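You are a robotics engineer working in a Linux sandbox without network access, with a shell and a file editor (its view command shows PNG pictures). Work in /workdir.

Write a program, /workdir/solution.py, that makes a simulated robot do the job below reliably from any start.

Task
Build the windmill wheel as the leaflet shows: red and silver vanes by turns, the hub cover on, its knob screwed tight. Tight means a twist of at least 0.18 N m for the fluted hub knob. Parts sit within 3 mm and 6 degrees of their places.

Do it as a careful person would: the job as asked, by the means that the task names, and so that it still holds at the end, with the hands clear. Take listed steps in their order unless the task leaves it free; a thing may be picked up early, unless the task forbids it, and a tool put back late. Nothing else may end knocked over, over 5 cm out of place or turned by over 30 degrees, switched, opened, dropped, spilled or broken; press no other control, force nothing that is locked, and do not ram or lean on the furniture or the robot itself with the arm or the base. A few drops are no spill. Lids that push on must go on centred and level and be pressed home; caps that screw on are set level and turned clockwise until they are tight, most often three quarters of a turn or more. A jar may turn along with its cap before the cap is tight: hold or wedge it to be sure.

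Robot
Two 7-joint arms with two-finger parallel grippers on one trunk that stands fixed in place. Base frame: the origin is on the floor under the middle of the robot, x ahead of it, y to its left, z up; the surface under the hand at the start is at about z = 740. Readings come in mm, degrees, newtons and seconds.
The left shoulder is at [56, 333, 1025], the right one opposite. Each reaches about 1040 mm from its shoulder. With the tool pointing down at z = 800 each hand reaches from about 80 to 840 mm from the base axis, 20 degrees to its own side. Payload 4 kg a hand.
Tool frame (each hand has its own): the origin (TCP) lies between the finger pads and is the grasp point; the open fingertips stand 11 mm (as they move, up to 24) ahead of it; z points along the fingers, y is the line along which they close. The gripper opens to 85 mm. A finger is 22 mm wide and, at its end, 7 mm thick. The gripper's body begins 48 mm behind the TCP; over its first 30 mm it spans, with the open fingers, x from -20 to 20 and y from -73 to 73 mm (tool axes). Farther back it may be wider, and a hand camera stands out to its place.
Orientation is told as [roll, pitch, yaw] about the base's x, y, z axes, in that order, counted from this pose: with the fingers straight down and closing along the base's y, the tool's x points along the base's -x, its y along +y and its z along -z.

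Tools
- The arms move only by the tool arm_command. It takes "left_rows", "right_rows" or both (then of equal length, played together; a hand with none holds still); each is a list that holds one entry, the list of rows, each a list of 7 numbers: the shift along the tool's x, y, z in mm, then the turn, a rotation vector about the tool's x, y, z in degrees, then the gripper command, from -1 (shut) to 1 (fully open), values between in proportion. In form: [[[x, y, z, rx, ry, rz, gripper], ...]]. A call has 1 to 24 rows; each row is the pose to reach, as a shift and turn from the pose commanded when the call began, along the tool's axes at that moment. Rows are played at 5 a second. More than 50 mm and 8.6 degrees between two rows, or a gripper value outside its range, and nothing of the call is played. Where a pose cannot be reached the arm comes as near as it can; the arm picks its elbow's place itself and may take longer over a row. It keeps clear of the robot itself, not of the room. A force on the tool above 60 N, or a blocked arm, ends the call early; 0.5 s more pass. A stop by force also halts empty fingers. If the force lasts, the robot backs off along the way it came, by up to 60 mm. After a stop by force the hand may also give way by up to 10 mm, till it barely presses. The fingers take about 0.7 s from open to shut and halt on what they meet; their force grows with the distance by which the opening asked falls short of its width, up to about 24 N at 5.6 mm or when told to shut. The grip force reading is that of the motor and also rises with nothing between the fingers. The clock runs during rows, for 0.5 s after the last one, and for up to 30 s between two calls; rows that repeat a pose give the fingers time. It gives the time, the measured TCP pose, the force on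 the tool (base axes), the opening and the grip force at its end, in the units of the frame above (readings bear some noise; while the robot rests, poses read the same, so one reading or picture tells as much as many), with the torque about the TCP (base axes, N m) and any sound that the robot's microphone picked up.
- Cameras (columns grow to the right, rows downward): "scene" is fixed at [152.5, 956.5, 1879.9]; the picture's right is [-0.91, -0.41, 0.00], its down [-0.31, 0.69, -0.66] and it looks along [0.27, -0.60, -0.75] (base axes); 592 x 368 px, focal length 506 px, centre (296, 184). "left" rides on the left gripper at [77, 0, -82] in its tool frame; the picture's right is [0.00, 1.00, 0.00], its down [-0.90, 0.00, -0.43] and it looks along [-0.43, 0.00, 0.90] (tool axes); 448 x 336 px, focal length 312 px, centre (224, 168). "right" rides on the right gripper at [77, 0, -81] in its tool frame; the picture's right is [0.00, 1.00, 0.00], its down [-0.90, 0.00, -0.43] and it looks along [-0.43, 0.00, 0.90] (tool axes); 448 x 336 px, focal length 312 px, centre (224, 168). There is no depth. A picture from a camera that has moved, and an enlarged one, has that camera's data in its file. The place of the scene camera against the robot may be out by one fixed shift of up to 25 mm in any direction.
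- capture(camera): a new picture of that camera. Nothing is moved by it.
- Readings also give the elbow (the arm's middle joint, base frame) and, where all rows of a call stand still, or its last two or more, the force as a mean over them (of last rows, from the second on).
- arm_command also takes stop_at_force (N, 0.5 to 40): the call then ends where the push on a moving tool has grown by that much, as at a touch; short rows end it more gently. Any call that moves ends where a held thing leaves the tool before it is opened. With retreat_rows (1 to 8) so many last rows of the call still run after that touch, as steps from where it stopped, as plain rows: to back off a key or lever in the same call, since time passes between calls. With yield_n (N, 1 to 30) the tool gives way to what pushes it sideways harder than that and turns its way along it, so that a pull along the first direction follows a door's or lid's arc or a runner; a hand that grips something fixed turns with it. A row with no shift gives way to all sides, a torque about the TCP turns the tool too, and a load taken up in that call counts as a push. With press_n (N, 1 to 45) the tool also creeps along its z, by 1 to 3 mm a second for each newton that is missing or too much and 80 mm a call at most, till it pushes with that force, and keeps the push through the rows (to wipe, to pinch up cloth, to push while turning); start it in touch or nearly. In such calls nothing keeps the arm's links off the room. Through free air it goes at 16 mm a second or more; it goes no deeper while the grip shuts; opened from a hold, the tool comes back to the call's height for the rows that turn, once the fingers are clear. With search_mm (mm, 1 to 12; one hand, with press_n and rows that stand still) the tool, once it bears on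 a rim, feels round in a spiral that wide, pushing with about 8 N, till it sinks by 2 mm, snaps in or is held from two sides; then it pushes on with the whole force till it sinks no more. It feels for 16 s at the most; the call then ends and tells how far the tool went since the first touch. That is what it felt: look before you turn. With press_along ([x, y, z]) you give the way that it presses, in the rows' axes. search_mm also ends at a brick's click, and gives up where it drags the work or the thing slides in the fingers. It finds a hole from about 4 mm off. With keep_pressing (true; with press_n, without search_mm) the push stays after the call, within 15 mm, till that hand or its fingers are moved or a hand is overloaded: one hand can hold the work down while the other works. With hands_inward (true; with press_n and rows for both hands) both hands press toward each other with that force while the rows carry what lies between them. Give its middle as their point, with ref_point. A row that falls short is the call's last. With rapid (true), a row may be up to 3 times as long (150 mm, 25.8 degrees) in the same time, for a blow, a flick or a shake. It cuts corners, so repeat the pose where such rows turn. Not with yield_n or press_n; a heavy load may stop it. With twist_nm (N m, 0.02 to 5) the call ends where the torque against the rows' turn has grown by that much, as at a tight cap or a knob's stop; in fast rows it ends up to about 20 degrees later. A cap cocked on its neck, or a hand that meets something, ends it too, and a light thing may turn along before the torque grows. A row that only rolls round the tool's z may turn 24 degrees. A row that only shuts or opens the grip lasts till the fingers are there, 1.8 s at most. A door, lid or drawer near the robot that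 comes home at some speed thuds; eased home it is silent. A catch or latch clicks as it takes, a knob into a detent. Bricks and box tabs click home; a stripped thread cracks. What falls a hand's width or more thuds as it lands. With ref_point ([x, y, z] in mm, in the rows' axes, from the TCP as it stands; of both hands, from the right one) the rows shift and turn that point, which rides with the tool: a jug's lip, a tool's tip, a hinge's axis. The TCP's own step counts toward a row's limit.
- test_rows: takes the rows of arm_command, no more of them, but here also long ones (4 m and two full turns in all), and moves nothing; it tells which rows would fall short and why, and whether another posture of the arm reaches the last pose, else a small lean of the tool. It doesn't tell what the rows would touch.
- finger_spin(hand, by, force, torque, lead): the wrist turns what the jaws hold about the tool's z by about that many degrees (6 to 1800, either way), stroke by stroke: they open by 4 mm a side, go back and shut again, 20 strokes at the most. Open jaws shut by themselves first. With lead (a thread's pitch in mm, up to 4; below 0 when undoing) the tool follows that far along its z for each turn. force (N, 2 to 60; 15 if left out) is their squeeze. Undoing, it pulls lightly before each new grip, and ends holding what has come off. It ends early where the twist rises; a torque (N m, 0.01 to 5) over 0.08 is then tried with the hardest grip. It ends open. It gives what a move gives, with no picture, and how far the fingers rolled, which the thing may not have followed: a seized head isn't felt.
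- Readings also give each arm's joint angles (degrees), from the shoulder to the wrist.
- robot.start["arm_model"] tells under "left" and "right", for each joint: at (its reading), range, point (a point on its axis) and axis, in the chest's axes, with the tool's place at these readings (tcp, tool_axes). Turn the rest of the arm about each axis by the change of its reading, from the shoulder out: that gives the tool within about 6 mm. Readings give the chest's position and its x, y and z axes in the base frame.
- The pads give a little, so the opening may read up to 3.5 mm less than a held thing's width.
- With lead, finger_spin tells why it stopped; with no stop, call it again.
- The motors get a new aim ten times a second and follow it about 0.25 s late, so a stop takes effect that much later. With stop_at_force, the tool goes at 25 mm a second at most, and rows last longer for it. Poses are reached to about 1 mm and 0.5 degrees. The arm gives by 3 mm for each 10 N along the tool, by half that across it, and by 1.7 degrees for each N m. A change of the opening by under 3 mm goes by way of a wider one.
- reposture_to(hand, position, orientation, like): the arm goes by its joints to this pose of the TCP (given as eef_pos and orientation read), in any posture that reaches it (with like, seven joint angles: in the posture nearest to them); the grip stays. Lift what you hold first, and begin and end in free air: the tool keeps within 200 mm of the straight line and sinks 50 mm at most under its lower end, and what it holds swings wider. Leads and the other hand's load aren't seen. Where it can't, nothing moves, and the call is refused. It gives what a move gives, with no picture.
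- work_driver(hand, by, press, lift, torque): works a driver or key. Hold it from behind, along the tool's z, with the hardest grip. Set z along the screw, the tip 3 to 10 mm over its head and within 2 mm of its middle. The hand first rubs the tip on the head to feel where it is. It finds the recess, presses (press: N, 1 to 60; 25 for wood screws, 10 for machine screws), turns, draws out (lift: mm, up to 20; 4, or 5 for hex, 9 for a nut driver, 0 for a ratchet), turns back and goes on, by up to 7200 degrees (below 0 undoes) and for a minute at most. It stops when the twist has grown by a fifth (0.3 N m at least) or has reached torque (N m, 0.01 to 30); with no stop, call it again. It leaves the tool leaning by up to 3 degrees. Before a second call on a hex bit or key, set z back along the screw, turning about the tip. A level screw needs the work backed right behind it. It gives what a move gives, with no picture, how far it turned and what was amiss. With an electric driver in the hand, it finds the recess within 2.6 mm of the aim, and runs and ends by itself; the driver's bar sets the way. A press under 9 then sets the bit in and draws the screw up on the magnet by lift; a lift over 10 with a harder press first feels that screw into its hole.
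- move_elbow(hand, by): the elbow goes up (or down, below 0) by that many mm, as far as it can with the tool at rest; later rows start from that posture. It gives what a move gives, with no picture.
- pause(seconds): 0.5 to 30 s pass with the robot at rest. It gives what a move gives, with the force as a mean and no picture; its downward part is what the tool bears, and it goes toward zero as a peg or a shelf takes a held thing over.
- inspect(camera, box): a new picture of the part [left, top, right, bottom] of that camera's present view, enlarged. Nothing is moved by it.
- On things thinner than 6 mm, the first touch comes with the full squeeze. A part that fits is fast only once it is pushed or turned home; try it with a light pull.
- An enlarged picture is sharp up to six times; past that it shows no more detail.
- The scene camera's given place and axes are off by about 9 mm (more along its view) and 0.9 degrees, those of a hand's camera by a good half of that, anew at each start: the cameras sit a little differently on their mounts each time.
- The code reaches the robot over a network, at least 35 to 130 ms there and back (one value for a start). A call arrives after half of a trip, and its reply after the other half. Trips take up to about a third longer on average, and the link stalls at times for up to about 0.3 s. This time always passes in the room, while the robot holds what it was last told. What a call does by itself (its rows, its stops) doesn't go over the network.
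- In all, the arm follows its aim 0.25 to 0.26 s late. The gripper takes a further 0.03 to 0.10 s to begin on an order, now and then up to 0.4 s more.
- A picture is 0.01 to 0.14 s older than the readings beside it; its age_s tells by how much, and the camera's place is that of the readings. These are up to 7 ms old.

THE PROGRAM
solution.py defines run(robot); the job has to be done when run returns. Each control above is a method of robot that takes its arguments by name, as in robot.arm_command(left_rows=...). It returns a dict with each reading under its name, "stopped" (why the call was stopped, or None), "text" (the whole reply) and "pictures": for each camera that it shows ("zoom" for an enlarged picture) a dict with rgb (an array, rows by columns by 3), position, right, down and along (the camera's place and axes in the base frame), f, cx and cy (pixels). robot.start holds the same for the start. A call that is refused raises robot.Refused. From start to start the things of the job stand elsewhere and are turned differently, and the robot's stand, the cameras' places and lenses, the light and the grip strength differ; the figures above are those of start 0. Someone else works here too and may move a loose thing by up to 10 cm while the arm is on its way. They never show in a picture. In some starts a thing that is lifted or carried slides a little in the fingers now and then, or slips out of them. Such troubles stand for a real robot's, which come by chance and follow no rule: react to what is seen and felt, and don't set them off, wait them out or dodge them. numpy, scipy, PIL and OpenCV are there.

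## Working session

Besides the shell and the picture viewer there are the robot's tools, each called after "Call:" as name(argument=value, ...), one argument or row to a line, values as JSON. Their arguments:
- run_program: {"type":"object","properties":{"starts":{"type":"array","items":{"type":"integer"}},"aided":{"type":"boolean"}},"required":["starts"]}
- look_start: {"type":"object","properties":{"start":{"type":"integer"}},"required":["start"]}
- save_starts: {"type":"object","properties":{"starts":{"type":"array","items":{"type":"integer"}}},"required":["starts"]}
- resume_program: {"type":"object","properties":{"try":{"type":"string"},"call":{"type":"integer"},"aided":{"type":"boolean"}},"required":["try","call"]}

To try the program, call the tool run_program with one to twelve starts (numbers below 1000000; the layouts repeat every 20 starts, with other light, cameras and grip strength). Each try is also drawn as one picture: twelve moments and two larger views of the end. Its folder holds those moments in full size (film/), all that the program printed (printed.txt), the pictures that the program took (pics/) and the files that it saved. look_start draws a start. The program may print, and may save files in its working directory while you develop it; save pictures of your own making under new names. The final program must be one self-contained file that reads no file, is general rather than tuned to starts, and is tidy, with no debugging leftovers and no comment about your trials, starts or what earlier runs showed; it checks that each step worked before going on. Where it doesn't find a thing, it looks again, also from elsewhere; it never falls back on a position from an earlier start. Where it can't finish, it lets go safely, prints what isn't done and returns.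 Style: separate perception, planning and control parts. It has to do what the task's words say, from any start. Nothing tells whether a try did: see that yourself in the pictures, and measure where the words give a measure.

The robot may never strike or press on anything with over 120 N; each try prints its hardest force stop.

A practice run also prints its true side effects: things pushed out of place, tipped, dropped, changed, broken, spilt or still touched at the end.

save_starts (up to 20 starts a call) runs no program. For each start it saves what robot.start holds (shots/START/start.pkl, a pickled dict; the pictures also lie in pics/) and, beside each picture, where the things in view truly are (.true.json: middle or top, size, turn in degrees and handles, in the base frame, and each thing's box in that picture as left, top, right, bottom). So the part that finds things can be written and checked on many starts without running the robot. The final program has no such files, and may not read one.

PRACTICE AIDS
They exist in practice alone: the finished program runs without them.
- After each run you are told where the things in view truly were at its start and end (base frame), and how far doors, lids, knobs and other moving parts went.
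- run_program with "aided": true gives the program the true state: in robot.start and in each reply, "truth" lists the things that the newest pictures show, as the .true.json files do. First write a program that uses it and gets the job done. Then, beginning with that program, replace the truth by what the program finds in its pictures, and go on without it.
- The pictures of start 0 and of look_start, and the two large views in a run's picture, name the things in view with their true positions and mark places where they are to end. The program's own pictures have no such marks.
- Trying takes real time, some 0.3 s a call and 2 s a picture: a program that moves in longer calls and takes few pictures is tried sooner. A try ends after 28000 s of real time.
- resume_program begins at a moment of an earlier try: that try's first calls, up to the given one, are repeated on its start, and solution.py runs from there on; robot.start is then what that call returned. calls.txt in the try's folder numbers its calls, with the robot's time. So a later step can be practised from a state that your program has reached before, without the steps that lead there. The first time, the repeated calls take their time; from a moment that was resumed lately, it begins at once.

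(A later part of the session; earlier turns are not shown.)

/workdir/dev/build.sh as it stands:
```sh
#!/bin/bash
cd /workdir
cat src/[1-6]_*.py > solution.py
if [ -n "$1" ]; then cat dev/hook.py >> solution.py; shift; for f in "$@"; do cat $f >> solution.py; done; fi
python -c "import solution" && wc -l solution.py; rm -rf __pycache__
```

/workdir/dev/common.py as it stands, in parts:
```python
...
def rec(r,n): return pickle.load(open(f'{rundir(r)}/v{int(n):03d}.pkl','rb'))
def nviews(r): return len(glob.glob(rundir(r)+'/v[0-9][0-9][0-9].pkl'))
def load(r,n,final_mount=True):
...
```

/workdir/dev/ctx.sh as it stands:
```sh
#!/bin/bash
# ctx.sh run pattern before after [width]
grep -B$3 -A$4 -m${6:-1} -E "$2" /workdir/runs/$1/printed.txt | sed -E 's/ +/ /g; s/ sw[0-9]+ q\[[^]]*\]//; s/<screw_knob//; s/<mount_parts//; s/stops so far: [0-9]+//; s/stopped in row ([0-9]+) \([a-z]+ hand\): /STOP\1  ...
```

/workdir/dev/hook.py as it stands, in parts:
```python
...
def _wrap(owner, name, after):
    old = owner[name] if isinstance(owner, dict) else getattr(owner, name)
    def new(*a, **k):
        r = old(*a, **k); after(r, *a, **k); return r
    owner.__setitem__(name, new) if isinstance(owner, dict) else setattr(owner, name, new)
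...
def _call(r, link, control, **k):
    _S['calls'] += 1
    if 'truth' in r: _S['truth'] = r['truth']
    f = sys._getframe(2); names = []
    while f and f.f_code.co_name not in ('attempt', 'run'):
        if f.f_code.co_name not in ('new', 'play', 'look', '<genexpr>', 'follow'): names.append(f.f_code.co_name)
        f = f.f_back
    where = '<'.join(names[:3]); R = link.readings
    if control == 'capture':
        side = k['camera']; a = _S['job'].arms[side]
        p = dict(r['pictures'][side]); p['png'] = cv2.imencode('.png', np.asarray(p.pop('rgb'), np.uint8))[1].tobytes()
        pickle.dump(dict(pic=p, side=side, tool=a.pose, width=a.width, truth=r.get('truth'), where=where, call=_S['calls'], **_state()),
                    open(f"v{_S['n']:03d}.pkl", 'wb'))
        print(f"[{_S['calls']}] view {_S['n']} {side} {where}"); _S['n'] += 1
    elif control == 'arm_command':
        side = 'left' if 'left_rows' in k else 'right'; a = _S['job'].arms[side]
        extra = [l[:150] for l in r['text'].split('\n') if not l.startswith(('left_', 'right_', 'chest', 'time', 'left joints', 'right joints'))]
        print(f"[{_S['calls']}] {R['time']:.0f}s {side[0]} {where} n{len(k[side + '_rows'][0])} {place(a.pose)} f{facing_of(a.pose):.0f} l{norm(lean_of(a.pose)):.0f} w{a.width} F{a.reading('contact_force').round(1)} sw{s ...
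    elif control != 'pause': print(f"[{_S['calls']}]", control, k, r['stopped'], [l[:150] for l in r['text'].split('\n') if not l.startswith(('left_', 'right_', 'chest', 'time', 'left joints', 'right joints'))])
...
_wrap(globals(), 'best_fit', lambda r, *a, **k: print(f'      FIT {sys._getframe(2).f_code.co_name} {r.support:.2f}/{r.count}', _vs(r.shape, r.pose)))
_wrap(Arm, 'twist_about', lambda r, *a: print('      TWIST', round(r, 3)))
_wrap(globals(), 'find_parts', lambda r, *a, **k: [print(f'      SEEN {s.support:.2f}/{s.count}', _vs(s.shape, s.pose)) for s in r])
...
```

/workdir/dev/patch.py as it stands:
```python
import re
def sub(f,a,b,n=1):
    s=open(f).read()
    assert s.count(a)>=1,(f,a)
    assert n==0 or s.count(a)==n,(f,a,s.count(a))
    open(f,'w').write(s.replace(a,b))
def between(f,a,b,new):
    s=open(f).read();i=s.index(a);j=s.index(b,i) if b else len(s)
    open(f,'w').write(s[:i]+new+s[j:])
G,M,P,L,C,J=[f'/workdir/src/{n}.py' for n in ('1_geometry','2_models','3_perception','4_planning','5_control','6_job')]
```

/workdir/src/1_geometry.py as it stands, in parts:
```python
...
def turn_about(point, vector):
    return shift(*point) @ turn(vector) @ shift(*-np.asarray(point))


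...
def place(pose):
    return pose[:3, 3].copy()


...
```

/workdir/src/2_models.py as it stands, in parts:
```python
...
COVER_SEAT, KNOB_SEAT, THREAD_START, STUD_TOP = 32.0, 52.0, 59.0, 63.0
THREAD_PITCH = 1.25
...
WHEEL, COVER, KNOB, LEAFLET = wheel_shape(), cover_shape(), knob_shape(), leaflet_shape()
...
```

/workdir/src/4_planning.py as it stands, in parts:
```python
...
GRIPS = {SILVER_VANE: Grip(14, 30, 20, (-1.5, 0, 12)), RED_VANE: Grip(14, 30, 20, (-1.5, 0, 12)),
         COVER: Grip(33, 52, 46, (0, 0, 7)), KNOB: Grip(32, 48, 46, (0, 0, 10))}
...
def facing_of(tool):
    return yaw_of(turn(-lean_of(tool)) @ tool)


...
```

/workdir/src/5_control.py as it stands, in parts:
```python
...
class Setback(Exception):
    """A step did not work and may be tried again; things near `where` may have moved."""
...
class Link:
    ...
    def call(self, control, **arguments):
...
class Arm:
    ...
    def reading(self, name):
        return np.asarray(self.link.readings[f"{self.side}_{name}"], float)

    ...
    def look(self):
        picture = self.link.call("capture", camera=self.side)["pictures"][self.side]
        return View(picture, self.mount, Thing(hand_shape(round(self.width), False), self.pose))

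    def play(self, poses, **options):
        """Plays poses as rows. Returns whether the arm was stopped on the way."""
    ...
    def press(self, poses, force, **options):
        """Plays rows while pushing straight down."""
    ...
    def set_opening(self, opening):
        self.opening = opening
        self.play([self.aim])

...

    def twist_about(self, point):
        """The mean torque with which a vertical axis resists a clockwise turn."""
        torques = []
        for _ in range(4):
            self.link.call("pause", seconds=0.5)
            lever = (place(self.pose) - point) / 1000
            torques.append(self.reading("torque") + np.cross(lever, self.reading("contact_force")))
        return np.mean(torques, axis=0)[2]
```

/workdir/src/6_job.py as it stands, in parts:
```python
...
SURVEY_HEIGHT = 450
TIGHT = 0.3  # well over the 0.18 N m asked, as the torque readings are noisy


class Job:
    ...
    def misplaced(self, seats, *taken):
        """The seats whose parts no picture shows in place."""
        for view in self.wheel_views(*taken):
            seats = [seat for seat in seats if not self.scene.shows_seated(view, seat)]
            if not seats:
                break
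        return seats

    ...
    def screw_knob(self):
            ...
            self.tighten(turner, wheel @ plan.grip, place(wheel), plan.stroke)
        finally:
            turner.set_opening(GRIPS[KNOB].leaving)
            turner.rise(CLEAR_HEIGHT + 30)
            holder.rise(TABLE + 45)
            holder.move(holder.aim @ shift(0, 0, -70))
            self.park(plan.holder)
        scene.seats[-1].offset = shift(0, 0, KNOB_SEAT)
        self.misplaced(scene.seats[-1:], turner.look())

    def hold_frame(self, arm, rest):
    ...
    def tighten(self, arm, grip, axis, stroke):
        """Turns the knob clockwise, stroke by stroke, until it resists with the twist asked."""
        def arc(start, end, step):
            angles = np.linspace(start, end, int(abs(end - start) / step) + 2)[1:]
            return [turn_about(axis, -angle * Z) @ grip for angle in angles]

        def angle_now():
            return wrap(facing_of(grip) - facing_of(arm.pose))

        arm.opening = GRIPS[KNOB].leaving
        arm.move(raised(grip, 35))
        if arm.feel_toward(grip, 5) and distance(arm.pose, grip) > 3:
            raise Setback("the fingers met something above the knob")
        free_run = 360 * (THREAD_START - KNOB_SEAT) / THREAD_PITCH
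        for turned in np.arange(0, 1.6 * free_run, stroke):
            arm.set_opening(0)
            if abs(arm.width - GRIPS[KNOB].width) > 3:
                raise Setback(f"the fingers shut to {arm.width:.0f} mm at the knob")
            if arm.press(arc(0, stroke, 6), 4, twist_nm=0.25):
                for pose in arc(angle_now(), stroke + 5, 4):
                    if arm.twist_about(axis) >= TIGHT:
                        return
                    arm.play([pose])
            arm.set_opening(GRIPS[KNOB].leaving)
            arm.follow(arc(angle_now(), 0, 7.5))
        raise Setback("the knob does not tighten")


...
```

```bash
cd /workdir; grep -A1 -E "^left \[57" runs/008_start4/printed.txt | grep -v "^--" | paste - - | tail -45 | sed -E 's/ +/ /g; s/R \[.*\] \[\]//; s/ 0 \[792.*//' | cut -c1-150 | head -32; for r in 008_start4 016_start1 016_start3 016_start6 016_start7 016_start8 016_start9; do echo $r; python - <<E
import pickle
s=int("$r".split('start')[1]); d=pickle.load(open(f'/workdir/shots/{s}/start.pkl','rb')); print([k for k in d.keys()][:0], d['text'][-300:].replace('\n',' | ')[-80:])
E
done
```

```text
left [574.1 62.6 829. ] [ 0.2 -0.2 -39.9] [1.08, 0.8, 0.14] [0.01, -0.03, 0.0] 30.8 315.0 
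 knob [574.0, 63.0, 806.0] -116.0 0 [794.0, 818.0]	left [573.3 61.3 828.9] [ -0.2 0.1 140. ] [0.27, 0.63, 0.08] [-0.02, 0.0, 0.01] 46.7 321.5 
left [573.5 61.4 827.9] [ 0. 0.1 -39.9] [-0.4, 1.2, 0.9] [-0.02, -0.05, 0.01] 46.7 325.2 
left [573.5 63.5 828.7] [ 0.2 0.1 140.1] [-0.1, 4.8, 4.3] [-0.04, 0.0, 0.03] 30.8 331.9 	 knob [574.0, 63.0, 806.0] 64.0 0 [794.0, 818.0]
left [573.2 63.5 828.8] [ 0.2 0.1 140.1] [0.53, 0.15, -0.12] [-0.01, 0.02, -0.02] 46.8 333.8 
left [574.4 62.5 828.3] [ 0.2 -0.3 -39.9] [1.3, 0.82, 0.01] [0.02, -0.05, -0.01] 30.9 338.9 
 knob [574.0, 63.0, 805.0] -116.0 0 [793.0, 817.0]	left [573.3 61.5 828.8] [ 0.1 0.2 140. ] [0.72, 0.53, -0.27] [0.02, -0.03, -0.04] 46.9 345.4 
left [573.1 61.4 828.5] [ 0.1 -0.1 -39.8] [-0.4, -0.3, -0.3] [-0.02, -0.01, -0.02] 46.9 349.1 
left [574. 62.8 828.4] [ 0. 0.2 140. ] [-0.1, 1.7, 0.4] [-0.05, 0.0, 0.01] 30.7 355.9 	 knob [574.0, 63.0, 804.0] 64.0
left [573.6 61.5 828.6] [ 0. 0.3 140. ] [0.05, 0.38, 0.12] [0.0, -0.02, -0.02] 46.9 356.9 
left [574.3 62.4 828.9] [ 0.5 -0.1 -39.8] [0.6, 1.45, 1.24] [0.09, -0.07, -0.01] 30.5 361.9 
 knob [574.0, 63.0, 804.0] -116.0
left [572.7 60.8 828.6] [ 0.1 0. -39.9] [0.0, -0.2, 1.4] [0.0, 0.01, 0.02] 46.7 373.2 
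left [574. 63.2 828.9] [ 0.2 0. -54.3] [1.8, 0.9, -0.2] [0.0, -0.01, -0.07] 30.9 375.5 R [-0.9, -1.0, 14.6] ['stopped in row 3 (left hand): the torque
left [574. 63.2 828.9] [ 0.2 0. -56.1] [0.4, -0.6, -0.1] [0.04, -0.02, 0.05] 30.9 376.9 	 knob [574.0, 63.0, 804.0] -132.0
left [574. 63.2 828.9] [ 0.2 0. -58. ] [1.8, 0.0, -0.2] [0.15, -0.02, 0.0] 30.9 377.9 	 knob [574.0, 63.0, 804.0] -134.0
left [574. 63.2 828.9] [ 0.2 -0.1 -60. ] [0.0, 0.0, 0.2] [0.1, -0.01, 0.03] 30.9 378.9 	 knob [574.0, 63.0, 804.0] -136.0
left [574.1 63.2 828.9] [ 0.2 -0.1 -61.8] [0.6, 0.5, -0.1] [0.16, -0.05, 0.06] 30.9 380.0 	 knob [574.0, 63.0, 804.0] -138.0
left [574. 63.2 828.9] [ 0.2 -0.1 -63.7] [2.2, 0.0, 0.7] [-0.09, 0.07, 0.19] 30.9 381.0 	 knob [574.0, 63.0, 804.0] -139.0
left [574.1 63.2 828.9] [ 0.2 -0.1 -65.7] [0.8, 0.8, 0.8] [-0.12, 0.02, 0.25] 30.9 382.1 	 knob [574.0, 63.0, 804.0] -141.0
left [574.1 63.3 828.9] [ 0.2 -0.1 -67.7] [2.0, 0.0, 0.5] [-0.09, -0.02, 0.25] 30.9 383.1 	 knob [574.0, 63.0, 804.0] -143.0
left [574.1 63.3 828.8] [ 0.2 -0.2 -69.7] [2.0, -0.1, 0.3] [0.08, 0.04, 0.15] 30.9 384.2 	 knob [574.0, 63.0, 804.0] -145.0
left [574.1 63.3 828.8] [ 0.2 -0.2 -71.6] [0.8, -0.3, -0.1] [-0.1, -0.04, 0.32] 30.9 385.2 	 knob [574.0, 63.0, 804.0] -147.0
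left [574.1 63.2 828.8] [ 0.2 0.1 -73.7] [1.9, 0.3, 0.8] [-0.03, 0.07, 0.35] 30.9 386.3 	 knob [574.0, 63.0, 804.0] -149.0
left [574.1 63.3 828.8] [ 0.2 0.1 -75.4] [2.0, 0.3, 0.0] [-0.03, -0.11, 0.37] 30.9 387.3 	 knob [574.0, 63.0, 804.0] -151.0
left [574.1 63.3 828.8] [ 0.2 -0. -77.4] [0.8, -0.2, -0.2] [0.02, 0.06, 0.28] 30.9 388.4 	 knob [574.0, 63.0, 804.0] -152.0
left [574.1 63.4 828.8] [ 0.2 0.1 -79.4] [1.0, 0.5, -0.5] [0.05, -0.11, 0.45] 30.9 389.4 	 knob [574.0, 63.0, 804.0] -154.0
left [574.1 63.5 828.8] [ 0.2 0. -81.3] [-0.4, -0.3, 3.2] [0.08, -0.11, 0.43] 30.9 390.5 	 knob [574.0, 63.0, 804.0] -156.0
left [574.1 63.6 828.8] [ 0.2 0.1 -83.2] [1.1, 0.5, 0.0] [0.07, -0.11, 0.45] 31.1 391.5 	 knob [574.0, 63.0, 804.0] -157.0
left [574.3 63.6 828.8] [ 0.3 0.1 -85.1] [-1.0, 2.2, 0.9] [-0.03, 0.07, 0.5] 31.1 392.6 	 knob [574.0, 63.0, 804.0] -158.0
left [574.6 63.5 828.9] [ 0.3 0.1 -87.2] [0.7, -0.2, -0.8] [0.08, -0.03, 0.53] 31.1 393.6 	 knob [574.0, 63.0, 804.0] -160.0
left [574.6 63.6 828.9] [ 0.3 0.2 -89.1] [2.5, 0.2, -0.5] [-0.02, 0.03, 0.53] 31.1 394.7 	 knob [574.0, 63.0, 804.0] -161.0
008_start4
[]  -0.1, 1024.7] | chest axes: [[1.0, 0.0, 0.0], [0.0, 1.0, 0.0], [0.0, 0.0, 1.0]]
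016_start1
[] , 0.1, 1024.8] | chest axes: [[1.0, 0.0, 0.0], [0.0, 1.0, 0.0], [0.0, 0.0, 1.0]]
016_start3
[]  -0.0, 1024.7] | chest axes: [[1.0, 0.0, 0.0], [0.0, 1.0, 0.0], [0.0, 0.0, 1.0]]
016_start6
[]  -0.0, 1024.9] | chest axes: [[1.0, 0.0, 0.0], [0.0, 1.0, 0.0], [0.0, 0.0, 1.0]]
016_start7
[] , 0.3, 1024.8] | chest axes: [[1.0, 0.0, 0.0], [0.0, 1.0, 0.0], [0.0, 0.0, 1.0]]
016_start8
[]  -0.2, 1024.8] | chest axes: [[1.0, 0.0, 0.0], [0.0, 1.0, 0.0], [0.0, 0.0, 1.0]]
016_start9
[]  -0.0, 1024.8] | chest axes: [[1.0, 0.0, 0.0], [0.0, 1.0, 0.0], [0.0, 0.0, 1.0]]
```

```bash
cd /workdir; cat > dev/knobturn.py <<'E'
exec(open('/workdir/dev/common.py').read())
for r in sys.argv[1:]:
    out=[]
    for n in range(nviews(r)-9,nviews(r)):
        d=rec(r,n); T={t['name']:t for t in d['truth'] or []}
        if 'fluted hub knob' in T and 'windmill wheel frame' in T:
            k,f=T['fluted hub knob'],T['windmill wheel frame']
            if k['centre'][2]<815 and k['centre'][2]>795: out.append((k['centre'][2],k['yaw']-f['yaw']))
    a=[o for o in out if o[0]>808][-1]; b=out[-1]
    print(r,a,b,(a[1]-b[1])%360)
E
python dev/knobturn.py 13.2 13.12 13.5 13.11 16.1 16.3 16.6 16.7 16.8 16.9; for s in 1 3 6 7 8 9; do echo == $s; grep -c "press<tighten" runs/016_start$s/printed.txt;  dev/ctx.sh 016_start$s "TWIST" 2 0 150 1; done; python - <<'E'
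exec(open('/workdir/dev/common.py').read())
d=rec('16.8',59); print([t for t in d['truth'] if 'knob' in t['name']])
E
```

```text
13.2 (811.0, 271.0) (804.0, 232.0) 39.0
13.12 (811.0, -46.0) (804.0, 279.0) 35.0
13.5 (811.0, 0.0) (804.0, -36.0) 36.0
13.11 (811.0, 90.0) (804.0, 70.0) 20.0
16.1 (811.0, -225.0) (804.0, -265.0) 40.0
16.3 (811.0, 45.0) (804.0, 3.0) 42.0
16.6 (811.0, 134.0) (804.0, 100.0) 34.0
16.7 (811.0, -44.0) (804.0, -85.0) 41.0
16.8 (811.0, 44.0) (804.0, 3.0) 41.0
16.9 (811.0, -90.0) (804.0, 230.0) 40.0
== 1
17
[304] 691s r set_opening<tighten n1 [561.2 75.4 823.6] f106 l0 w32.4 F[0.9 0.3 2.5]
[305] 693s r press<tighten n23 [562.1 75.4 823.8] f85 l0 w32.4 F[ 1.7 2.7 -0.8] STOP5 the torque grew by the amount asked
 TWIST -0.08
== 3
18
[308] 618s r set_opening<tighten n1 [663.2 -87.7 824.5] f96 l0 w32.0 F[1.5 1. 1.7]
[309] 620s r press<tighten n23 [664.3 -87.7 824.4] f74 l0 w32.0 F[2.7 0.3 0.3] STOP5 the torque grew by the amount asked
 TWIST -0.056
== 6
17
[292] 599s l set_opening<tighten n1 [597. 5.9 827.1] f33 l0 w31.3 F[-3.5 3.1 2.5]
[293] 601s l press<tighten n23 [597. 6.3 827. ] f10 l0 w31.3 F[ 1.3 0. -2.1] STOP5 the torque grew by the amount asked
 TWIST -0.037
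== 7
17
[302] 632s l set_opening<tighten n1 [590.2 39. 824.3] f39 l0 w30.9 F[-2.5 1.6 0.2]
[303] 633s l press<tighten n23 [590.5 38.7 824.3] f18 l0 w30.9 F[1.4 0. 1.2] STOP5 the torque grew by the amount asked
 TWIST -0.065
== 8
18
[292] 609s l set_opening<tighten n1 [510.2 -32.7 825.5] f31 l0 w31.2 F[-1.7 3.5 2.5]
[293] 611s l press<tighten n23 [510.4 -33.6 825.5] f6 l0 w31.2 F[2.1 0.6 0.5] STOP5 the torque grew by the amount asked
 TWIST -0.073
== 9
17
[329] 697s r set_opening<tighten n1 [665.8 -38. 824.2] f90 l0 w31.9 F[ 2.3 -0.2 0.1]
[330] 700s r press<tighten n23 [666.7 -37.9 823.5] f53 l0 w30.7 F[ 1.1 -0.6 0. ] STOP8 the torque grew by the amount asked
 TWIST -0.079
[{'name': 'fluted hub knob', 'centre': [519.0, -32.0, 804.0], 'size': [32.0, 32.0, 24.0], 'yaw': -1.0, 'tilt': 0, 'foot_top_z': [792.0, 816.0]}]
```

```bash
cd /workdir; cat > dev/x_twist.py <<'E'

def run(robot):
    job = Job(robot); A = job.arms['left']; link = A.link
    A.opening = 0
    grip = A.aim; axis = place(grip)
    for k in range(1, 31):
        A.play([turn_about(axis, -3 * k * Z) @ grip])
        R = link.readings
        T = {t['name']: t for t in R.get('truth', [])}
        print('STEP', 3 * k, round(facing_of(grip) - facing_of(A.pose), 1), A.reading('torque'), A.reading('contact_force'), A.width, A.reading('grip_force'), R['time'],
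              [(T[n]['centre'][:2], T[n]['yaw']) for n in ('fluted hub knob', 'windmill wheel frame') if n in T])
    r = link.call('pause', seconds=0.5); print(r['text'])
    print('\n' * 30, ' ' * 2000)
E
dev/build.sh dev dev/x_twist.py
```

```text
1775 solution.py
```

Call:
resume_program(
  try="016_start8",
  call=292,
  aided=true,
)

```text
start 8: the program ran to its end; ended at 634 s after 31 calls; force stops 0; side effects: mill frame is still touched; mill knob is still touched; picture: runs/017_start8/film.png
truly, at the start (base frame, mm): windmill wheel frame middle [512.0, -32.0, 771.0], turned 1.0 degrees; silver windmill vane middle [475.0, 417.0, 756.0], turned -103.0 degrees; red windmill vane middle [461.0, 177.0, 756.0], turned 118.0 degrees; silver windmill vane middle [477.0, 290.0, 756.0], turned 2.0 degrees; red windmill vane middle [467.0, -254.0, 756.0], turned 170.0 degrees; silver windmill vane middle [609.0, 447.0, 754.0], turned 2.0 degrees; red windmill vane middle [624.0, 294.0, 756.0], turned 2.0 degrees; silver windmill vane middle [393.0, -462.0, 756.0], turned 34.0 degrees; red windmill vane middle [467.0, -345.0, 756.0], turned -6.0 degrees; windmill hub cover middle [599.0, -316.0, 754.0], turned -6.0 degrees; fluted hub knob middle [730.0, 227.0, 752.0], turned 103.0 degrees; windmill vane tray middle [556.0, 292.0, 747.0], turned -88.0 degrees; windmill parts tray middle [544.0, -353.0, 747.0], turned -96.0 degrees; windmill leaflet middle [869.0, -137.0, 873.0], turned -78.0 degrees
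truly, at the end (base frame, mm): windmill wheel frame middle [510.0, -33.0, 771.0], turned 0.0 degrees; silver windmill vane middle [421.0, -33.0, 760.0], turned -180.0 degrees; red windmill vane middle [574.0, -96.0, 760.0], turned -45.0 degrees; silver windmill vane middle [600.0, -32.0, 760.0], turned 0.0 degrees; red windmill vane middle [573.0, 31.0, 760.0], turned 45.0 degrees; silver windmill vane middle [511.0, -123.0, 760.0], turned -90.0 degrees; red windmill vane middle [447.0, -97.0, 760.0], turned -135.0 degrees; silver windmill vane middle [510.0, 57.0, 760.0], turned 90.0 degrees; red windmill vane middle [447.0, 30.0, 760.0], turned 135.0 degrees; windmill hub cover middle [511.0, -33.0, 782.0], turned 24.0 degrees; fluted hub knob middle [510.0, -33.0, 804.0], turned 8.0 degrees; windmill parts tray middle [544.0, -353.0, 747.0], turned -96.0 degrees; windmill leaflet middle [869.0, -137.0, 873.0], turned -78.0 degrees; windmill vane tray middle [556.0, 292.0, 747.0], turned -88.0 degrees
_pos: [559.3, -145.8, 769.8]
right_orientation: [-36.5, 0.1, -156.6]
right_contact_force: [-1.9, -2.7, 14.7]
right_mean force: [-3.09, -1.68, 13.85]
right_still pressing with: 15
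right_torque: [0.1, 0.17, 0.02]
right_gripper_width: 0.0
right_grip_force: 18.2
right_joint angles: [-2.0, 58.4, -6.2, 78.6, -32.5, 62.0, 41.8]
right_elbow: [415.6, -348.6, 1243.9]
chest position: [-0.1, -0.2, 1024.8]
chest axes: [[1.0, 0.0, 0.0004], [0.0, 1.0, 0.0], [-0.0004, 0.0, 1.0]]
```

```bash
cd /workdir; grep STEP runs/017_start8/printed.txt | sed -E 's/ +/ /g'
```

```text
STEP 3 2.8 [ 0.18 -0.02 0.05] [-1.6 2.7 3.1] 31.4 22.7 609.5 [([509.0, -34.0], 46.0), ([509.0, -34.0], 1.0)]
STEP 6 5.8 [0. 0.09 0.09] [-0.8 3.1 2.6] 31.4 22.3 610.3 [([509.0, -34.0], 43.0), ([509.0, -34.0], 1.0)]
STEP 9 8.5 [0.22 0. 0.08] [-1.5 4.2 3.2] 31.4 23.2 611.1 [([509.0, -34.0], 40.0), ([509.0, -34.0], 1.0)]
STEP 12 11.6 [-0.09 -0.06 0.12] [-2. 3.6 1.2] 31.4 22.7 611.9 [([509.0, -34.0], 37.0), ([509.0, -34.0], 1.0)]
STEP 15 14.5 [0.16 0.05 0.13] [-1. 2.9 3.2] 31.4 23.0 612.6 [([509.0, -34.0], 34.0), ([509.0, -34.0], 1.0)]
STEP 18 17.6 [ 0.22 -0.04 0.12] [-1.1 3.7 2.3] 31.4 23.0 613.4 [([509.0, -34.0], 31.0), ([509.0, -34.0], 1.0)]
STEP 21 20.5 [ 0.03 -0.03 0.14] [-2.7 2. 2.4] 31.4 22.6 614.2 [([509.0, -34.0], 28.0), ([509.0, -34.0], 1.0)]
STEP 24 23.2 [ 0.23 -0.06 0.2 ] [-2.3 2.4 2.2] 31.4 22.4 615.0 [([509.0, -34.0], 26.0), ([509.0, -34.0], 1.0)]
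STEP 27 26.2 [0.16 0.04 0.31] [-2.2 2.5 2.2] 31.4 22.7 615.8 [([509.0, -34.0], 23.0), ([509.0, -34.0], 1.0)]
STEP 30 29.3 [-0.03 0.01 0.31] [-2.6 2.9 2. ] 31.4 22.7 616.5 [([509.0, -34.0], 20.0), ([509.0, -34.0], 1.0)]
STEP 33 32.2 [0.09 0.04 0.33] [-2.1 3.4 2.7] 31.4 23.2 617.3 [([509.0, -34.0], 17.0), ([509.0, -34.0], 1.0)]
STEP 36 35.3 [ 0.22 -0.04 0.4 ] [-2.2 2. 0.7] 31.4 22.8 618.1 [([509.0, -34.0], 14.0), ([509.0, -34.0], 1.0)]
STEP 39 38.3 [ 0.14 -0.04 0.45] [-2.9 1.7 0.8] 31.4 22.5 618.9 [([509.0, -34.0], 12.0), ([509.0, -34.0], 1.0)]
STEP 42 41.3 [0.03 0. 0.46] [-0.7 1.3 0.4] 31.4 22.1 619.7 [([509.0, -34.0], 9.0), ([509.0, -33.0], 1.0)]
STEP 45 44.3 [ 0.08 -0.06 0.42] [ 1.6 1.1 -0.8] 31.4 23.0 620.5 [([509.0, -34.0], 9.0), ([509.0, -33.0], 1.0)]
STEP 48 47.4 [-0.05 0.03 0.39] [-2.8 0.9 -0.4] 31.4 22.6 621.2 [([509.0, -34.0], 9.0), ([509.0, -33.0], 1.0)]
STEP 51 50.5 [0.07 0. 0.28] [ 0.8 0.9 -1.3] 32.0 22.8 622.0 [([510.0, -33.0], 8.0), ([510.0, -33.0], 0.0)]
STEP 54 53.3 [ 0.01 -0.05 0.19] [ 2.3 1.4 -0.1] 32.0 22.8 622.8 [([510.0, -33.0], 8.0), ([510.0, -33.0], 0.0)]
STEP 57 56.4 [0.02 0.02 0.27] [-0.4 3.2 -0.2] 31.5 22.7 623.6 [([510.0, -33.0], 8.0), ([510.0, -33.0], 0.0)]
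STEP 60 59.4 [-0.01 0.02 0.27] [0.7 2.8 0.1] 31.5 22.5 624.4 [([510.0, -33.0], 8.0), ([510.0, -33.0], 0.0)]
STEP 63 62.7 [0.14 0.03 0.25] [-0.8 2.8 -1.2] 31.5 22.3 625.1 [([510.0, -33.0], 8.0), ([510.0, -33.0], 0.0)]
STEP 66 65.4 [ 0.09 -0.08 0.23] [1.1 1.4 0.5] 32.0 23.3 625.9 [([510.0, -33.0], 8.0), ([510.0, -33.0], 0.0)]
STEP 69 68.8 [0.01 0.01 0.18] [ 0.6 1.4 -0.1] 32.0 22.6 626.7 [([510.0, -33.0], 8.0), ([510.0, -33.0], 0.0)]
STEP 72 71.8 [-0.02 -0.06 0.19] [ 2.1 -0.3 -0.4] 32.0 23.2 627.5 [([510.0, -33.0], 8.0), ([510.0, -33.0], 0.0)]
STEP 75 74.9 [ 0.01 -0.04 0.18] [ 1.4 1.3 -0.7] 31.5 22.6 628.3 [([510.0, -33.0], 8.0), ([510.0, -33.0], 0.0)]
STEP 78 77.7 [0.02 0.02 0.17] [-1.1 2.4 -0.3] 31.5 23.4 629.1 [([510.0, -33.0], 8.0), ([510.0, -33.0], 0.0)]
STEP 81 80.7 [ 0.05 -0.01 0.17] [ 0. 2.4 -0.3] 32.1 23.1 629.8 [([510.0, -33.0], 8.0), ([510.0, -33.0], 0.0)]
STEP 84 83.7 [0.01 0.01 0.2 ] [ 1.4 0.5 -0.1] 32.1 23.0 630.6 [([510.0, -33.0], 8.0), ([510.0, -33.0], 0.0)]
STEP 87 86.7 [-0.06 0.05 0.29] [-0.3 1.1 0.1] 31.4 22.9 631.4 [([510.0, -33.0], 8.0), ([510.0, -33.0], 0.0)]
STEP 90 89.7 [-0.05 0.01 0.01] [-1.4 -0.7 0.2] 31.4 23.1 633.0 [([510.0, -33.0], 8.0), ([510.0, -33.0], 0.0)]
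```

```bash
cd /workdir
python - <<'E'
exec(open('/workdir/dev/patch.py').read())
between(C,"    def twist_about(self, point):",None,'''    def wind_up(self, poses, axis, enough):
        """Turns clockwise about a vertical axis, step by step. Returns the most twist met.

        Single readings are noisy, so three in a row are averaged.
        """
        twists, most = [0, 0], 0
        for pose in poses:
            self.play([pose])
            lever = (place(self.pose) - axis) / 1000
            torque = self.reading("torque") + np.cross(lever, self.reading("contact_force"))
            twists.append(torque[2])
            most = max(most, np.mean(twists[-3:]))
            if most >= enough:
                break
        return most
''')
sub(J,'''TIGHT = 0.3  # well over the 0.18 N m asked, as the torque readings are noisy
''','''# The knob needs 0.18 N m. It is turned to FIRM; where the fingers slip before that, TIGHT will do.
TIGHT, FIRM = 0.22, 0.31
''')
between(J,"        free_run = 360 *","            arm.set_opening(GRIPS[KNOB].leaving)\n            arm.follow",'''        free_run, twists = 360 * (THREAD_START - KNOB_SEAT) / THREAD_PITCH, []
        for _ in range(int(1.6 * free_run / stroke)):
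            arm.set_opening(0)
            if abs(arm.width - GRIPS[KNOB].width) > 3:
                raise Setback(f"the fingers shut to {arm.width:.0f} mm at the knob")
            if arm.press(arc(0, stroke, 6), 4, twist_nm=0.25):
                twists.append(arm.wind_up(arc(angle_now(), stroke + 5, 3)[:15], axis, FIRM))
                if max(twists) >= (TIGHT if len(twists) > 2 else FIRM):
                    return
''')
sub(J,'''        self.misplaced(scene.seats[-1:], turner.look())
''','''        if self.misplaced(scene.seats[-1:], turner.look()):
            raise Setback("the knob does not sit down on the cover")
''')
sub('/workdir/dev/hook.py',"_wrap(Arm, 'twist_about',","_wrap(Arm, 'wind_up',")
sub('/workdir/dev/hook.py',"F{a.reading('contact_force').round(1)} sw","F{a.reading('contact_force').round(1)} T{a.reading('torque')[2]} sw")
E
cat dev/x_pull.py; python - <<'E'
import json
for t in json.load(open('/workdir/shots/0/'+[f for f in __import__('os').listdir('/workdir/shots/0') if 'true' in f][0])) if any('true' in f for f in __import__('os').listdir('/workdir/shots/0')) else []: print(t)
E
ls shots/0 shots/0/pics; python - <<'E'
exec(open('/workdir/dev/common.py').read())
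for n in range(nviews('11.0')):
    d=rec('11.0',n)
    if 175<d['call']<195: print(n,d['call'],d['where'],[t for t in d['truth'] if 'cover' in t['name'] or 'parts tray' in t['name']])
E
```

```text
def run(robot):
    job = Job(robot); R, Lf = job.arms['right'], job.arms['left']; link = R.link
    R.opening = 0
    def feel(tag, s=1.0):
        r = link.call('pause', seconds=s)
        print('   ', tag, place(R.pose), R.width, 'F', R.reading('contact_force'), 'T', R.reading('torque'), '| L', place(Lf.pose), Lf.reading('contact_force'))
    def truth():
        R.look(); print([(t['name'][9:], t['centre'], t['yaw'], t['tilt']) for t in _S['truth'] if 'cover' in t['name'] or 'parts' in t['name']])
    base = R.pose
    feel('grip')
    for h in (5, 10, 20, 30):
        R.move(raised(base, h), 5)
        for _ in range(4): feel(f'up{h}')
        truth()
    R.move(base, 5)
    spot = np.array([660, -327, 744.]); face = bearing(spot - SHOULDERS['left'])
    for lean in (35, 40, 45, 50, 55):
        tool = pitched_grasp(spot, face, lean, 0); print(lean, strain('left', tool), tool[:3, 2])
        if strain('left', raised(tool, 60)) < 1: break
    Lf.opening = 0
    Lf.travel(raised(tool, 100) @ shift(0, 0, -70), [])
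    Lf.move(raised(tool, 30))
    Lf.feel_toward(raised(tool, -8), 4)
    Lf.press([Lf.aim] * 6, 25, keep_pressing=True)
    feel('held'); truth()
    for h in (3, 6, 9, 12, 15, 20, 25, 35):
        R.move(raised(base, h), 2)
        feel(f'pull{h}'); truth()
shots/0:
pics
start.pkl

shots/0/pics:
000_left.json
000_left.png
000_left.true.json
000_right.json
000_right.png
000_right.true.json
000_scene.json
000_scene.png
000_scene.true.json
44 182 view_from<close_view<check_seat [{'name': 'windmill hub cover', 'centre': [733.0, -327.0, 755.0], 'size': [120.0, 120.0, 20.0], 'yaw': 90.0, 'tilt': 0, 'foot_top_z': [745.0, 765.0]}, {'name': 'windmill parts tray', 'centre': [580.0, -308.0, 747.0], 'size': [270.0, 310.0, 14.0], 'yaw': -90.0, 'tilt': 0, 'foot_top_z': [740.0, 754.0]}]
45 185 view_from<close_view<reach_for [{'name': 'windmill hub cover', 'centre': [733.0, -327.0, 755.0], 'size': [120.0, 120.0, 20.0], 'yaw': 90.0, 'tilt': 0, 'foot_top_z': [745.0, 765.0]}, {'name': 'windmill parts tray', 'centre': [580.0, -308.0, 747.0], 'size': [270.0, 310.0, 14.0], 'yaw': -90.0, 'tilt': 0, 'foot_top_z': [740.0, 754.0]}]
46 187 reach_for<mount_parts [{'name': 'windmill hub cover', 'centre': [733.0, -327.0, 755.0], 'size': [120.0, 120.0, 20.0], 'yaw': 90.0, 'tilt': 0, 'foot_top_z': [745.0, 765.0]}, {'name': 'windmill parts tray', 'centre': [580.0, -308.0, 747.0], 'size': [270.0, 310.0, 14.0], 'yaw': -90.0, 'tilt': 0, 'foot_top_z': [740.0, 754.0]}]
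47 193 line_up<insert<mount_parts [{'name': 'windmill hub cover', 'centre': [578.0, 14.0, 819.0], 'size': [120.0, 120.0, 20.0], 'yaw': 139.0, 'tilt': 13, 'foot_top_z': [793.0, 845.0]}, {'name': 'windmill parts tray', 'centre': [468.0, -87.0, 778.0], 'size': [270.0, 310.0, 14.0], 'yaw': -41.0, 'tilt': 13, 'foot_top_z': [730.0, 826.0]}]
```

Call:
save_starts(
  starts=[20,40,1060],
)

```text
shots/20: start.pkl, pics/000_scene.true.json, pics/000_right.true.json, pics/000_left.true.json
shots/40: start.pkl, pics/000_scene.true.json, pics/000_right.true.json, pics/000_left.true.json
shots/1060: start.pkl, pics/000_scene.true.json, pics/000_right.true.json, pics/000_left.true.json
```

```bash
cd /workdir; python - <<'E'
import json,glob,numpy as np
def things(s):
    T={}
    for f in glob.glob(f'shots/{s}/pics/*.true.json'):
        d=json.load(open(f)); d=d if isinstance(d,list) else d.get('things',d)
        for t in d: T[t['name']]=t
    return T
for s in (0,20,40,1060):
    T=things(s); print(s,[(n,T[n]['centre'],T[n]['yaw'],T[n]['tilt']) for n in T if 'cover' in n or 'parts' in n or 'knob' in n])
for s in range(20):
    T=things(s)
    try:
        c=np.array(T['windmill hub cover']['centre']);o=[]
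        for n in ('windmill parts tray','windmill vane tray'):
            t=T[n];a=np.radians(t['yaw']);d=c-t['centre'];l=np.array([np.cos(a)*d[0]+np.sin(a)*d[1],-np.sin(a)*d[0]+np.cos(a)*d[1]])
            o.append((np.array(t['size'][:2])/2-abs(l)).round())
        print(s,c,T['windmill hub cover']['tilt'],o, T.get('fluted hub knob',{}).get('tilt'))
    except KeyError as e: print(s,e)
E
tail -40 runs/012_start0/printed.txt | grep -vE "^\[[0-9]+\]" | cut -c1-200 | tail -22
```

```text
0 [('windmill hub cover', [733.0, -327.0, 755.0], 90.0, 0), ('fluted hub knob', [645.0, 187.0, 754.0], -113.0, 16), ('windmill parts tray', [580.0, -308.0, 747.0], -90.0, 0)]
20 [('windmill hub cover', [733.0, -327.0, 755.0], 90.0, 0), ('fluted hub knob', [645.0, 187.0, 754.0], -113.0, 16), ('windmill parts tray', [580.0, -308.0, 747.0], -90.0, 0)]
40 [('windmill hub cover', [733.0, -327.0, 755.0], 90.0, 0), ('fluted hub knob', [645.0, 187.0, 754.0], -113.0, 16), ('windmill parts tray', [580.0, -308.0, 747.0], -90.0, 0)]
1060 [('windmill hub cover', [733.0, -327.0, 755.0], 90.0, 0), ('fluted hub knob', [645.0, 187.0, 754.0], -113.0, 16), ('windmill parts tray', [580.0, -308.0, 747.0], -90.0, 0)]
0 'windmill vane tray'
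1 [ 616. -238.  754.] 0 [array([125.,  79.]), array([-538.,   34.])] 0
2 [ 681. -270.  754.] 0 [array([112.,  85.]), array([-482.,  134.])] 0
3 [ 690. -422.  754.] 0 [array([95., 77.]), array([-558.,   -7.])] 0
4 [ 687. -280.  754.] 0 [array([112.,  72.]), array([-541.,   10.])] 0
5 [ 744. -363.  754.] 0 [array([105.,  78.]), array([-532.,  150.])] 0
6 [ 668. -297.  754.] 0 [array([91., 77.]), array([-546.,  143.])] 0
7 [ 664. -224.  754.] 0 [array([93., 69.]), array([-424.,   86.])] 0
8 [ 599. -316.  754.] 0 [array([ 92., 104.]), array([-474.,  133.])] 0
9 [ 749. -329.  754.] 0 [array([130.,  71.]), array([-476.,  136.])] 0
10 [ 597. -307.  754.] 0 [array([102., 102.]), array([-432.,  154.])] 0
11 [ 815. -367.  754.] 0 [array([134.,  85.]), array([-472.,  -29.])] 0
12 [ 745. -443.  754.] 0 [array([ 94., 102.]), array([-513.,   45.])] 0
13 'windmill parts tray'
14 [ 636. -393.  754.] 0 [array([88., 85.]), array([-593.,   64.])] 0
15 [ 677. -263.  754.] 0 [array([116.,  70.]), array([-509.,   96.])] 0
16 [ 661. -227.  754.] 0 [array([100.,  81.]), array([-455.,   72.])] 0
17 [ 700. -309.  754.] 0 [array([76., 82.]), array([-509.,   50.])] 0
18 [ 627. -259.  754.] 0 [array([117.,  79.]), array([-548.,  149.])] 0
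19 [ 538. -169.  754.] 0 [array([107.,  95.]), array([-506.,  101.])] 0
    held [ 735.1 -329.9  777.5] 33.7 F [ 4.1 -2.4 -3.2] T [-0.01 -0.1  -0.18] | L [ 652.  -319.3  769.4] [-8.5  9.5 24.5]
[('hub cover', [735.0, -330.0, 755.0], 91.0, 0), ('parts tray', [581.0, -314.0, 747.0], -89.0, 0)]
    pull3 [ 735.1 -330.1  777.5] 33.7 F [ 6.9 -1.4 -6.4] T [-0.02 -0.14 -0.12] | L [ 652.1 -319.5  769.4] [-9.5  8.9 22.6]
[('hub cover', [735.0, -330.0, 755.0], 91.0, 0), ('parts tray', [581.0, -314.0, 747.0], -89.0, 0)]
    pull6 [ 732.5 -329.8  780.9] 33.7 F [ 6.3 -2.2 -9.7] T [-0.06 -0.15 -0.13] | L [ 652.2 -319.6  769.4] [-9.1  7.9 23.3]
[('hub cover', [735.0, -330.0, 755.0], 91.0, 0), ('parts tray', [581.0, -314.0, 747.0], -89.0, 0)]
    pull9 [ 732.1 -329.8  782.1] 33.7 F [  5.3  -4.3 -13.6] T [-0.06 -0.08 -0.09] | L [ 652.3 -319.8  769.4] [-9.1  7.6 23.5]
[('hub cover', [735.0, -330.0, 755.0], 91.0, 0), ('parts tray', [582.0, -314.0, 747.0], -89.0, 0)]
Traceback (most recent call last):
  File "solution.py", line 1714, in run
    R.move(raised(base, h), 2)
    ~~~~~~^^^^^^^^^^^^^^^^^^^^
  File "solution.py", line 1222, in move
    self.follow(self.line_to(goal, step))
    ~~~~~~~~~~~^^^^^^^^^^^^^^^^^^^^^^^^^^
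  File "solution.py", line 1215, in follow
    raise Setback(f"the {self.side} arm was stopped: {self.link.readings['stopped']}")
<run_path>.Setback: the right arm was stopped: stopped in row 5 (right hand): the held thing left the tool; the commanded pose is now the measured one
```

```bash
cd /workdir; grep -B3 -h "has left the" runs/0{09,10,11,13,16}_*/printed.txt | sed -E 's/ +/ /g; s/ sw[0-9]+ q\[[^]]*\]//' | cut -c1-170; grep -c "has left the" runs/0{09,10,11,13,16}_*/printed.txt; cat dev/slides.py; python dev/slides.py 13.2 13.12 13.5 13.11 16.1 16.3 16.6 16.7 16.8 16.9 2>&1 | tail -30
```

```text
[63] 129s l set_opening<take<mount_all n1 [496.2 335.3 779.1] f4 l2 w14.2 F[-0.1 0.1 1.4] q[ 10 40 15 107 -13 36 8]
[64] 131s l move<rise<take n7 [494.6 336.1 851.3] f4 l2 w14.4 F[0.8 1.1 1. ] q[ 12 32 17 104 -10 47 6]
[65] 133s l travel<send<insert n10 [568.2 182. 852. ] f1 l1 w0.0 F[ 0.3 -1.7 0. ] q[ 26 42 16 84 -12 57 -8] stopped in row 6 (left hand): the held thing left the tool; th
Setback: the silver vane has left the left hand
--
 WHEEL False wheel frame [580. 9. 740.] yaw 6.2 tilt 0.0 ERR [ 42. -47. 0.4] dyaw -4.8 true tilt 0 (0.12, 65)
[174] 358s r move<rise<park n3 [580.5 9.9 860. ] f29 l0 w32.3 F[ 0. 0.4 -2. ] q[35 51 4 61 -4 68 -2]
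[175] 362s r travel<park<send n16 [ 419.6 -462.6 951.5] f6 l0 w0.2 F[-1.1 -1.6 -0.2] q[ -8 16 15 106 -5 58 31] heard: thud stopped in row 15 (right hand): the held thing 
Setback: the hub cover has left the right hand
--
[120] 245s l feel_toward<take<mount_parts n9 [492.4 335.6 779.2] f4 l2 w30.5 F[ 0.3 -0.5 0.8] q[ -1 39 -3 108 7 34 -10]
[121] 246s l set_opening<take<mount_parts n1 [492.5 335.9 779.5] f4 l2 w14.1 F[0.1 0. 0. ] q[ -1 39 -2 109 7 33 -10]
[122] 248s l move<rise<take n7 [491.9 336.2 849.2] f4 l2 w0.0 F[-0.3 1.2 0.5] q[ -2 31 -4 106 6 44 -9]
Setback: the silver vane has left the left hand
--
[322] 697s r feel_toward<take<mount_parts n10 [ 600.6 -360.5 773.9] f-0 l0 w52.4 F[1.1 1. 0.1] q[-2 49 2 85 -2 46 5]
[323] 699s r set_opening<take<mount_parts n1 [ 600.5 -360.5 773.9] f-0 l0 w32.7 F[-0.9 0.2 0.2] q[-2 49 2 85 -2 46 5]
[324] 702s r move<rise<take n7 [ 601.4 -360.4 843.5] f-0 l0 w0.2 F[-0.4 -0.2 -0.9] q[-2 43 2 82 -2 55 5] stopped in row 7 (right hand): the held thing left the tool; the 
Setback: the hub cover has left the right hand
--
 WHEEL True wheel frame [594.3 22. 740. ] yaw 2.6 tilt 0.0 ERR [-0.7 1. 0.4] dyaw -0.4 true tilt 0 (0.83, 104)
[410] 895s l travel<park<send n15 [399.4 518.7 961. ] f-0 l0 w85.0 F[ 0.7 -0.2 0.3] q[-28 16 2 104 -1 60 30]
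[411] 898s r travel<send<line_up n16 [ 535.9 -135.5 880.5] f25 l0 w0.1 F[-1.6 3.4 -2. ] q[18 37 -6 86 4 57 0] stopped in row 12 (right hand): the held thing left the tool
Setback: the hub cover has left the right hand
--
 WHEEL False wheel frame [594.4 21.9 740. ] yaw 2.6 tilt 0.0 ERR [-0.6 0.9 0.4] dyaw -0.4 true tilt 0 (0.16, 62)
[464] 1012s r move<rise<park n2 [595.4 23. 849.5] f25 l0 w32.5 F[ 0. -0.6 -0.8] q[33 55 -2 55 1 70 -9]
[465] 1016s r travel<park<send n16 [ 425.7 -445.7 946.1] f7 l0 w0.2 F[-2.5 -4.1 0.8] q[-13 16 5 107 -2 57 26] heard: thud stopped in row 15 (right hand): the held thing l
Setback: the hub cover has left the right hand
--
[41] 88s r feel_toward<take<mount_parts n7 [ 569.3 -465.2 779.5] f-7 l10 w30.0 F[-0.6 -0.3 -0.8]
[42] 90s r set_opening<take<mount_parts n1 [ 569.5 -465.2 779.8] f-7 l10 w13.9 F[0.1 1.1 0.9]
[43] 92s r move<rise<take n7 [ 567.9 -465.5 848.1] f-7 l10 w0.0 F[ 0.2 -1. -0.6] stopped in row 7 (right hand): the held thing left the tool; the commanded pose is now th
Setback: the silver vane has left the right hand
runs/009_start2/printed.txt:1
runs/010_start0/printed.txt:1
runs/010_start12/printed.txt:0
runs/010_start2/printed.txt:4
runs/011_start0/printed.txt:0
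runs/011_start12/printed.txt:0
runs/011_start2/printed.txt:0
runs/013_start11/printed.txt:0
runs/013_start12/printed.txt:1
runs/013_start2/printed.txt:0
runs/013_start5/printed.txt:0
runs/016_start1/printed.txt:0
runs/016_start3/printed.txt:0
runs/016_start6/printed.txt:0
runs/016_start7/printed.txt:0
runs/016_start8/printed.txt:0
runs/016_start9/printed.txt:0
exec(open('/workdir/dev/common.py').read())
def cases(runs):
    for r in runs:
        first=None
        for n in range(nviews(r)):
            d=rec(r,n)
            if not d['where'].startswith('line_up'): first=None;continue
            v,sc=load(r,n);tool=d['tool']
            if first is None: first=v.load
            sh=first.shape;pose=tool@first.pose;c=apply(pose,CENTRE[sh])
            t=min([t for t in d['truth'] if NAMES.get(t['name']) is sh],key=lambda t:norm(c-t['centre']))
            yield r,n,v,tool,first,t
if __name__=='__main__':
  for r,n,v,tool,first,t in cases(sys.argv[1:]):
    sh=first.shape;c=apply(tool@first.pose,CENTRE[sh]);dc=(t['centre']-c)@tool[:3,:3]
    if norm(dc)<3: continue
    s=best_fit(sh,tool@shift(0,0,12),[v],[],(3,.7,5,.7,12,.7),shift(0,0,-12)@first.pose)
    D=inv(tool)@s.pose@inv(first.pose);rv=rotation_vector(D)
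    err=(apply(s.pose,CENTRE[sh])-t['centre'])@tool[:3,:3]
    true=shift(*-err)@D
    print(r,n,sh.name,'dcentre',dc.round(1),'rot',rv.round(1),'tilt',round(tilt_of(s.pose)),t['tilt'],'true shift at TCP',place(true).round(1),'at z18',(apply(true,18*Z)-18*Z).round(1),'fit err',err.round(1),round(s.support,2))
13.2 44 red vane dcentre [-4.1  1.1 21.6] rot [ -0.5 -21.2   0.6] tilt 21 24 true shift at TCP [7.6 0.4 7.1] at z18 [1.1 0.5 5.9] fit err [ 0.8 -0.4 -2.5] 0.84
13.2 45 red vane dcentre [-5.1  0.6 21.1] rot [ -0.2 -24.    0.7] tilt 4 4 true shift at TCP [8.5 0.  5.1] at z18 [1.2 0.  3.5] fit err [ 0.3 -0.5 -0.9] 0.88
13.2 46 red vane dcentre [-4.4  0.3 21. ] rot [ -0.1 -24.4   0.6] tilt 1 2 true shift at TCP [ 9.6 -0.2  4.7] at z18 [ 2.1 -0.1  3.1] fit err [-0.3 -0.3 -0. ] 0.88
13.2 47 red vane dcentre [-4.4  0.7 21.4] rot [ -0.  -24.3   0.6] tilt 1 2 true shift at TCP [9.5 0.3 5.1] at z18 [2.1 0.3 3.5] fit err [-0.5 -0.8 -0.2] 0.88
13.12 19 silver vane dcentre [-0.   0.3  8.7] rot [ 0.  -8.8  0.2] tilt 9 9 true shift at TCP [3.4 0.1 1.8] at z18 [0.7 0.1 1.6] fit err [-0.4  0.4 -0.6] 0.82
13.12 20 silver vane dcentre [-0.8 -0.5  8.5] rot [ 0.  -8.8  0. ] tilt 0 0 true shift at TCP [ 2.7 -0.4  1.6] at z18 [-0.1 -0.4  1.4] fit err [0.3 0.3 0.1] 0.83
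13.5 35 red vane dcentre [ 1.5 -0.3  3.7] rot [-0.2 -4.8 -0.1] tilt 5 5 true shift at TCP [ 3.7 -0.3  0. ] at z18 [ 2.2 -0.2 -0.1] fit err [ 0.8  1.4 -2.1] 0.85
13.5 50 hub cover dcentre [-1.7  0.   5.8] rot [-0.1 -0.4 -0. ] tilt 0 0 true shift at TCP [-1.6 -0.   5.8] at z18 [-1.7  0.   5.8] fit err [ 0.4  0.  -0.3] 0.94
13.11 38 red vane dcentre [-0.2  0.7  5.2] rot [-0.2 -4.7  0.5] tilt 5 5 true shift at TCP [2.8 0.3 1.8] at z18 [1.3 0.3 1.8] fit err [-2.   0.1 -0.7] 0.9
16.3 15 silver vane dcentre [ 2.3 -0.3 -2. ] rot [ 0.2  0.2 -0.3] tilt 0 1 true shift at TCP [ 2.3 -0.  -1.8] at z18 [ 2.3 -0.1 -1.8] fit err [-2.5 -0.9  2.8] 0.82
16.3 43 red vane dcentre [ 1.8  2.7 -1.1] rot [-1.4  2.9  2.2] tilt 3 7 true shift at TCP [-0.4 -0.   1. ] at z18 [0.5 0.4 1. ] fit err [-0.2  0.  -2.5] 0.82
16.7 19 silver vane dcentre [-5.1 -0.  19.5] rot [  0.8 -21.9  -0.2] tilt 22 24 true shift at TCP [8.  0.6 4.9] at z18 [1.2 0.3 3.6] fit err [ 1.4 -0.2 -0. ] 0.87
16.7 20 silver vane dcentre [-4.6 -0.  20.5] rot [  0.4 -21.   -0. ] tilt 1 2 true shift at TCP [7.8 0.2 6.3] at z18 [1.4 0.1 5.1] fit err [ 0.9 -0.3  0.6] 0.8
16.9 63 hub cover dcentre [ 0.6 -0.4  3.6] rot [ 0.  -0.3  0. ] tilt 0 0 true shift at TCP [ 0.7 -0.4  3.6] at z18 [ 0.6 -0.4  3.6] fit err [-0.2 -0.  -0.3] 0.9
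```

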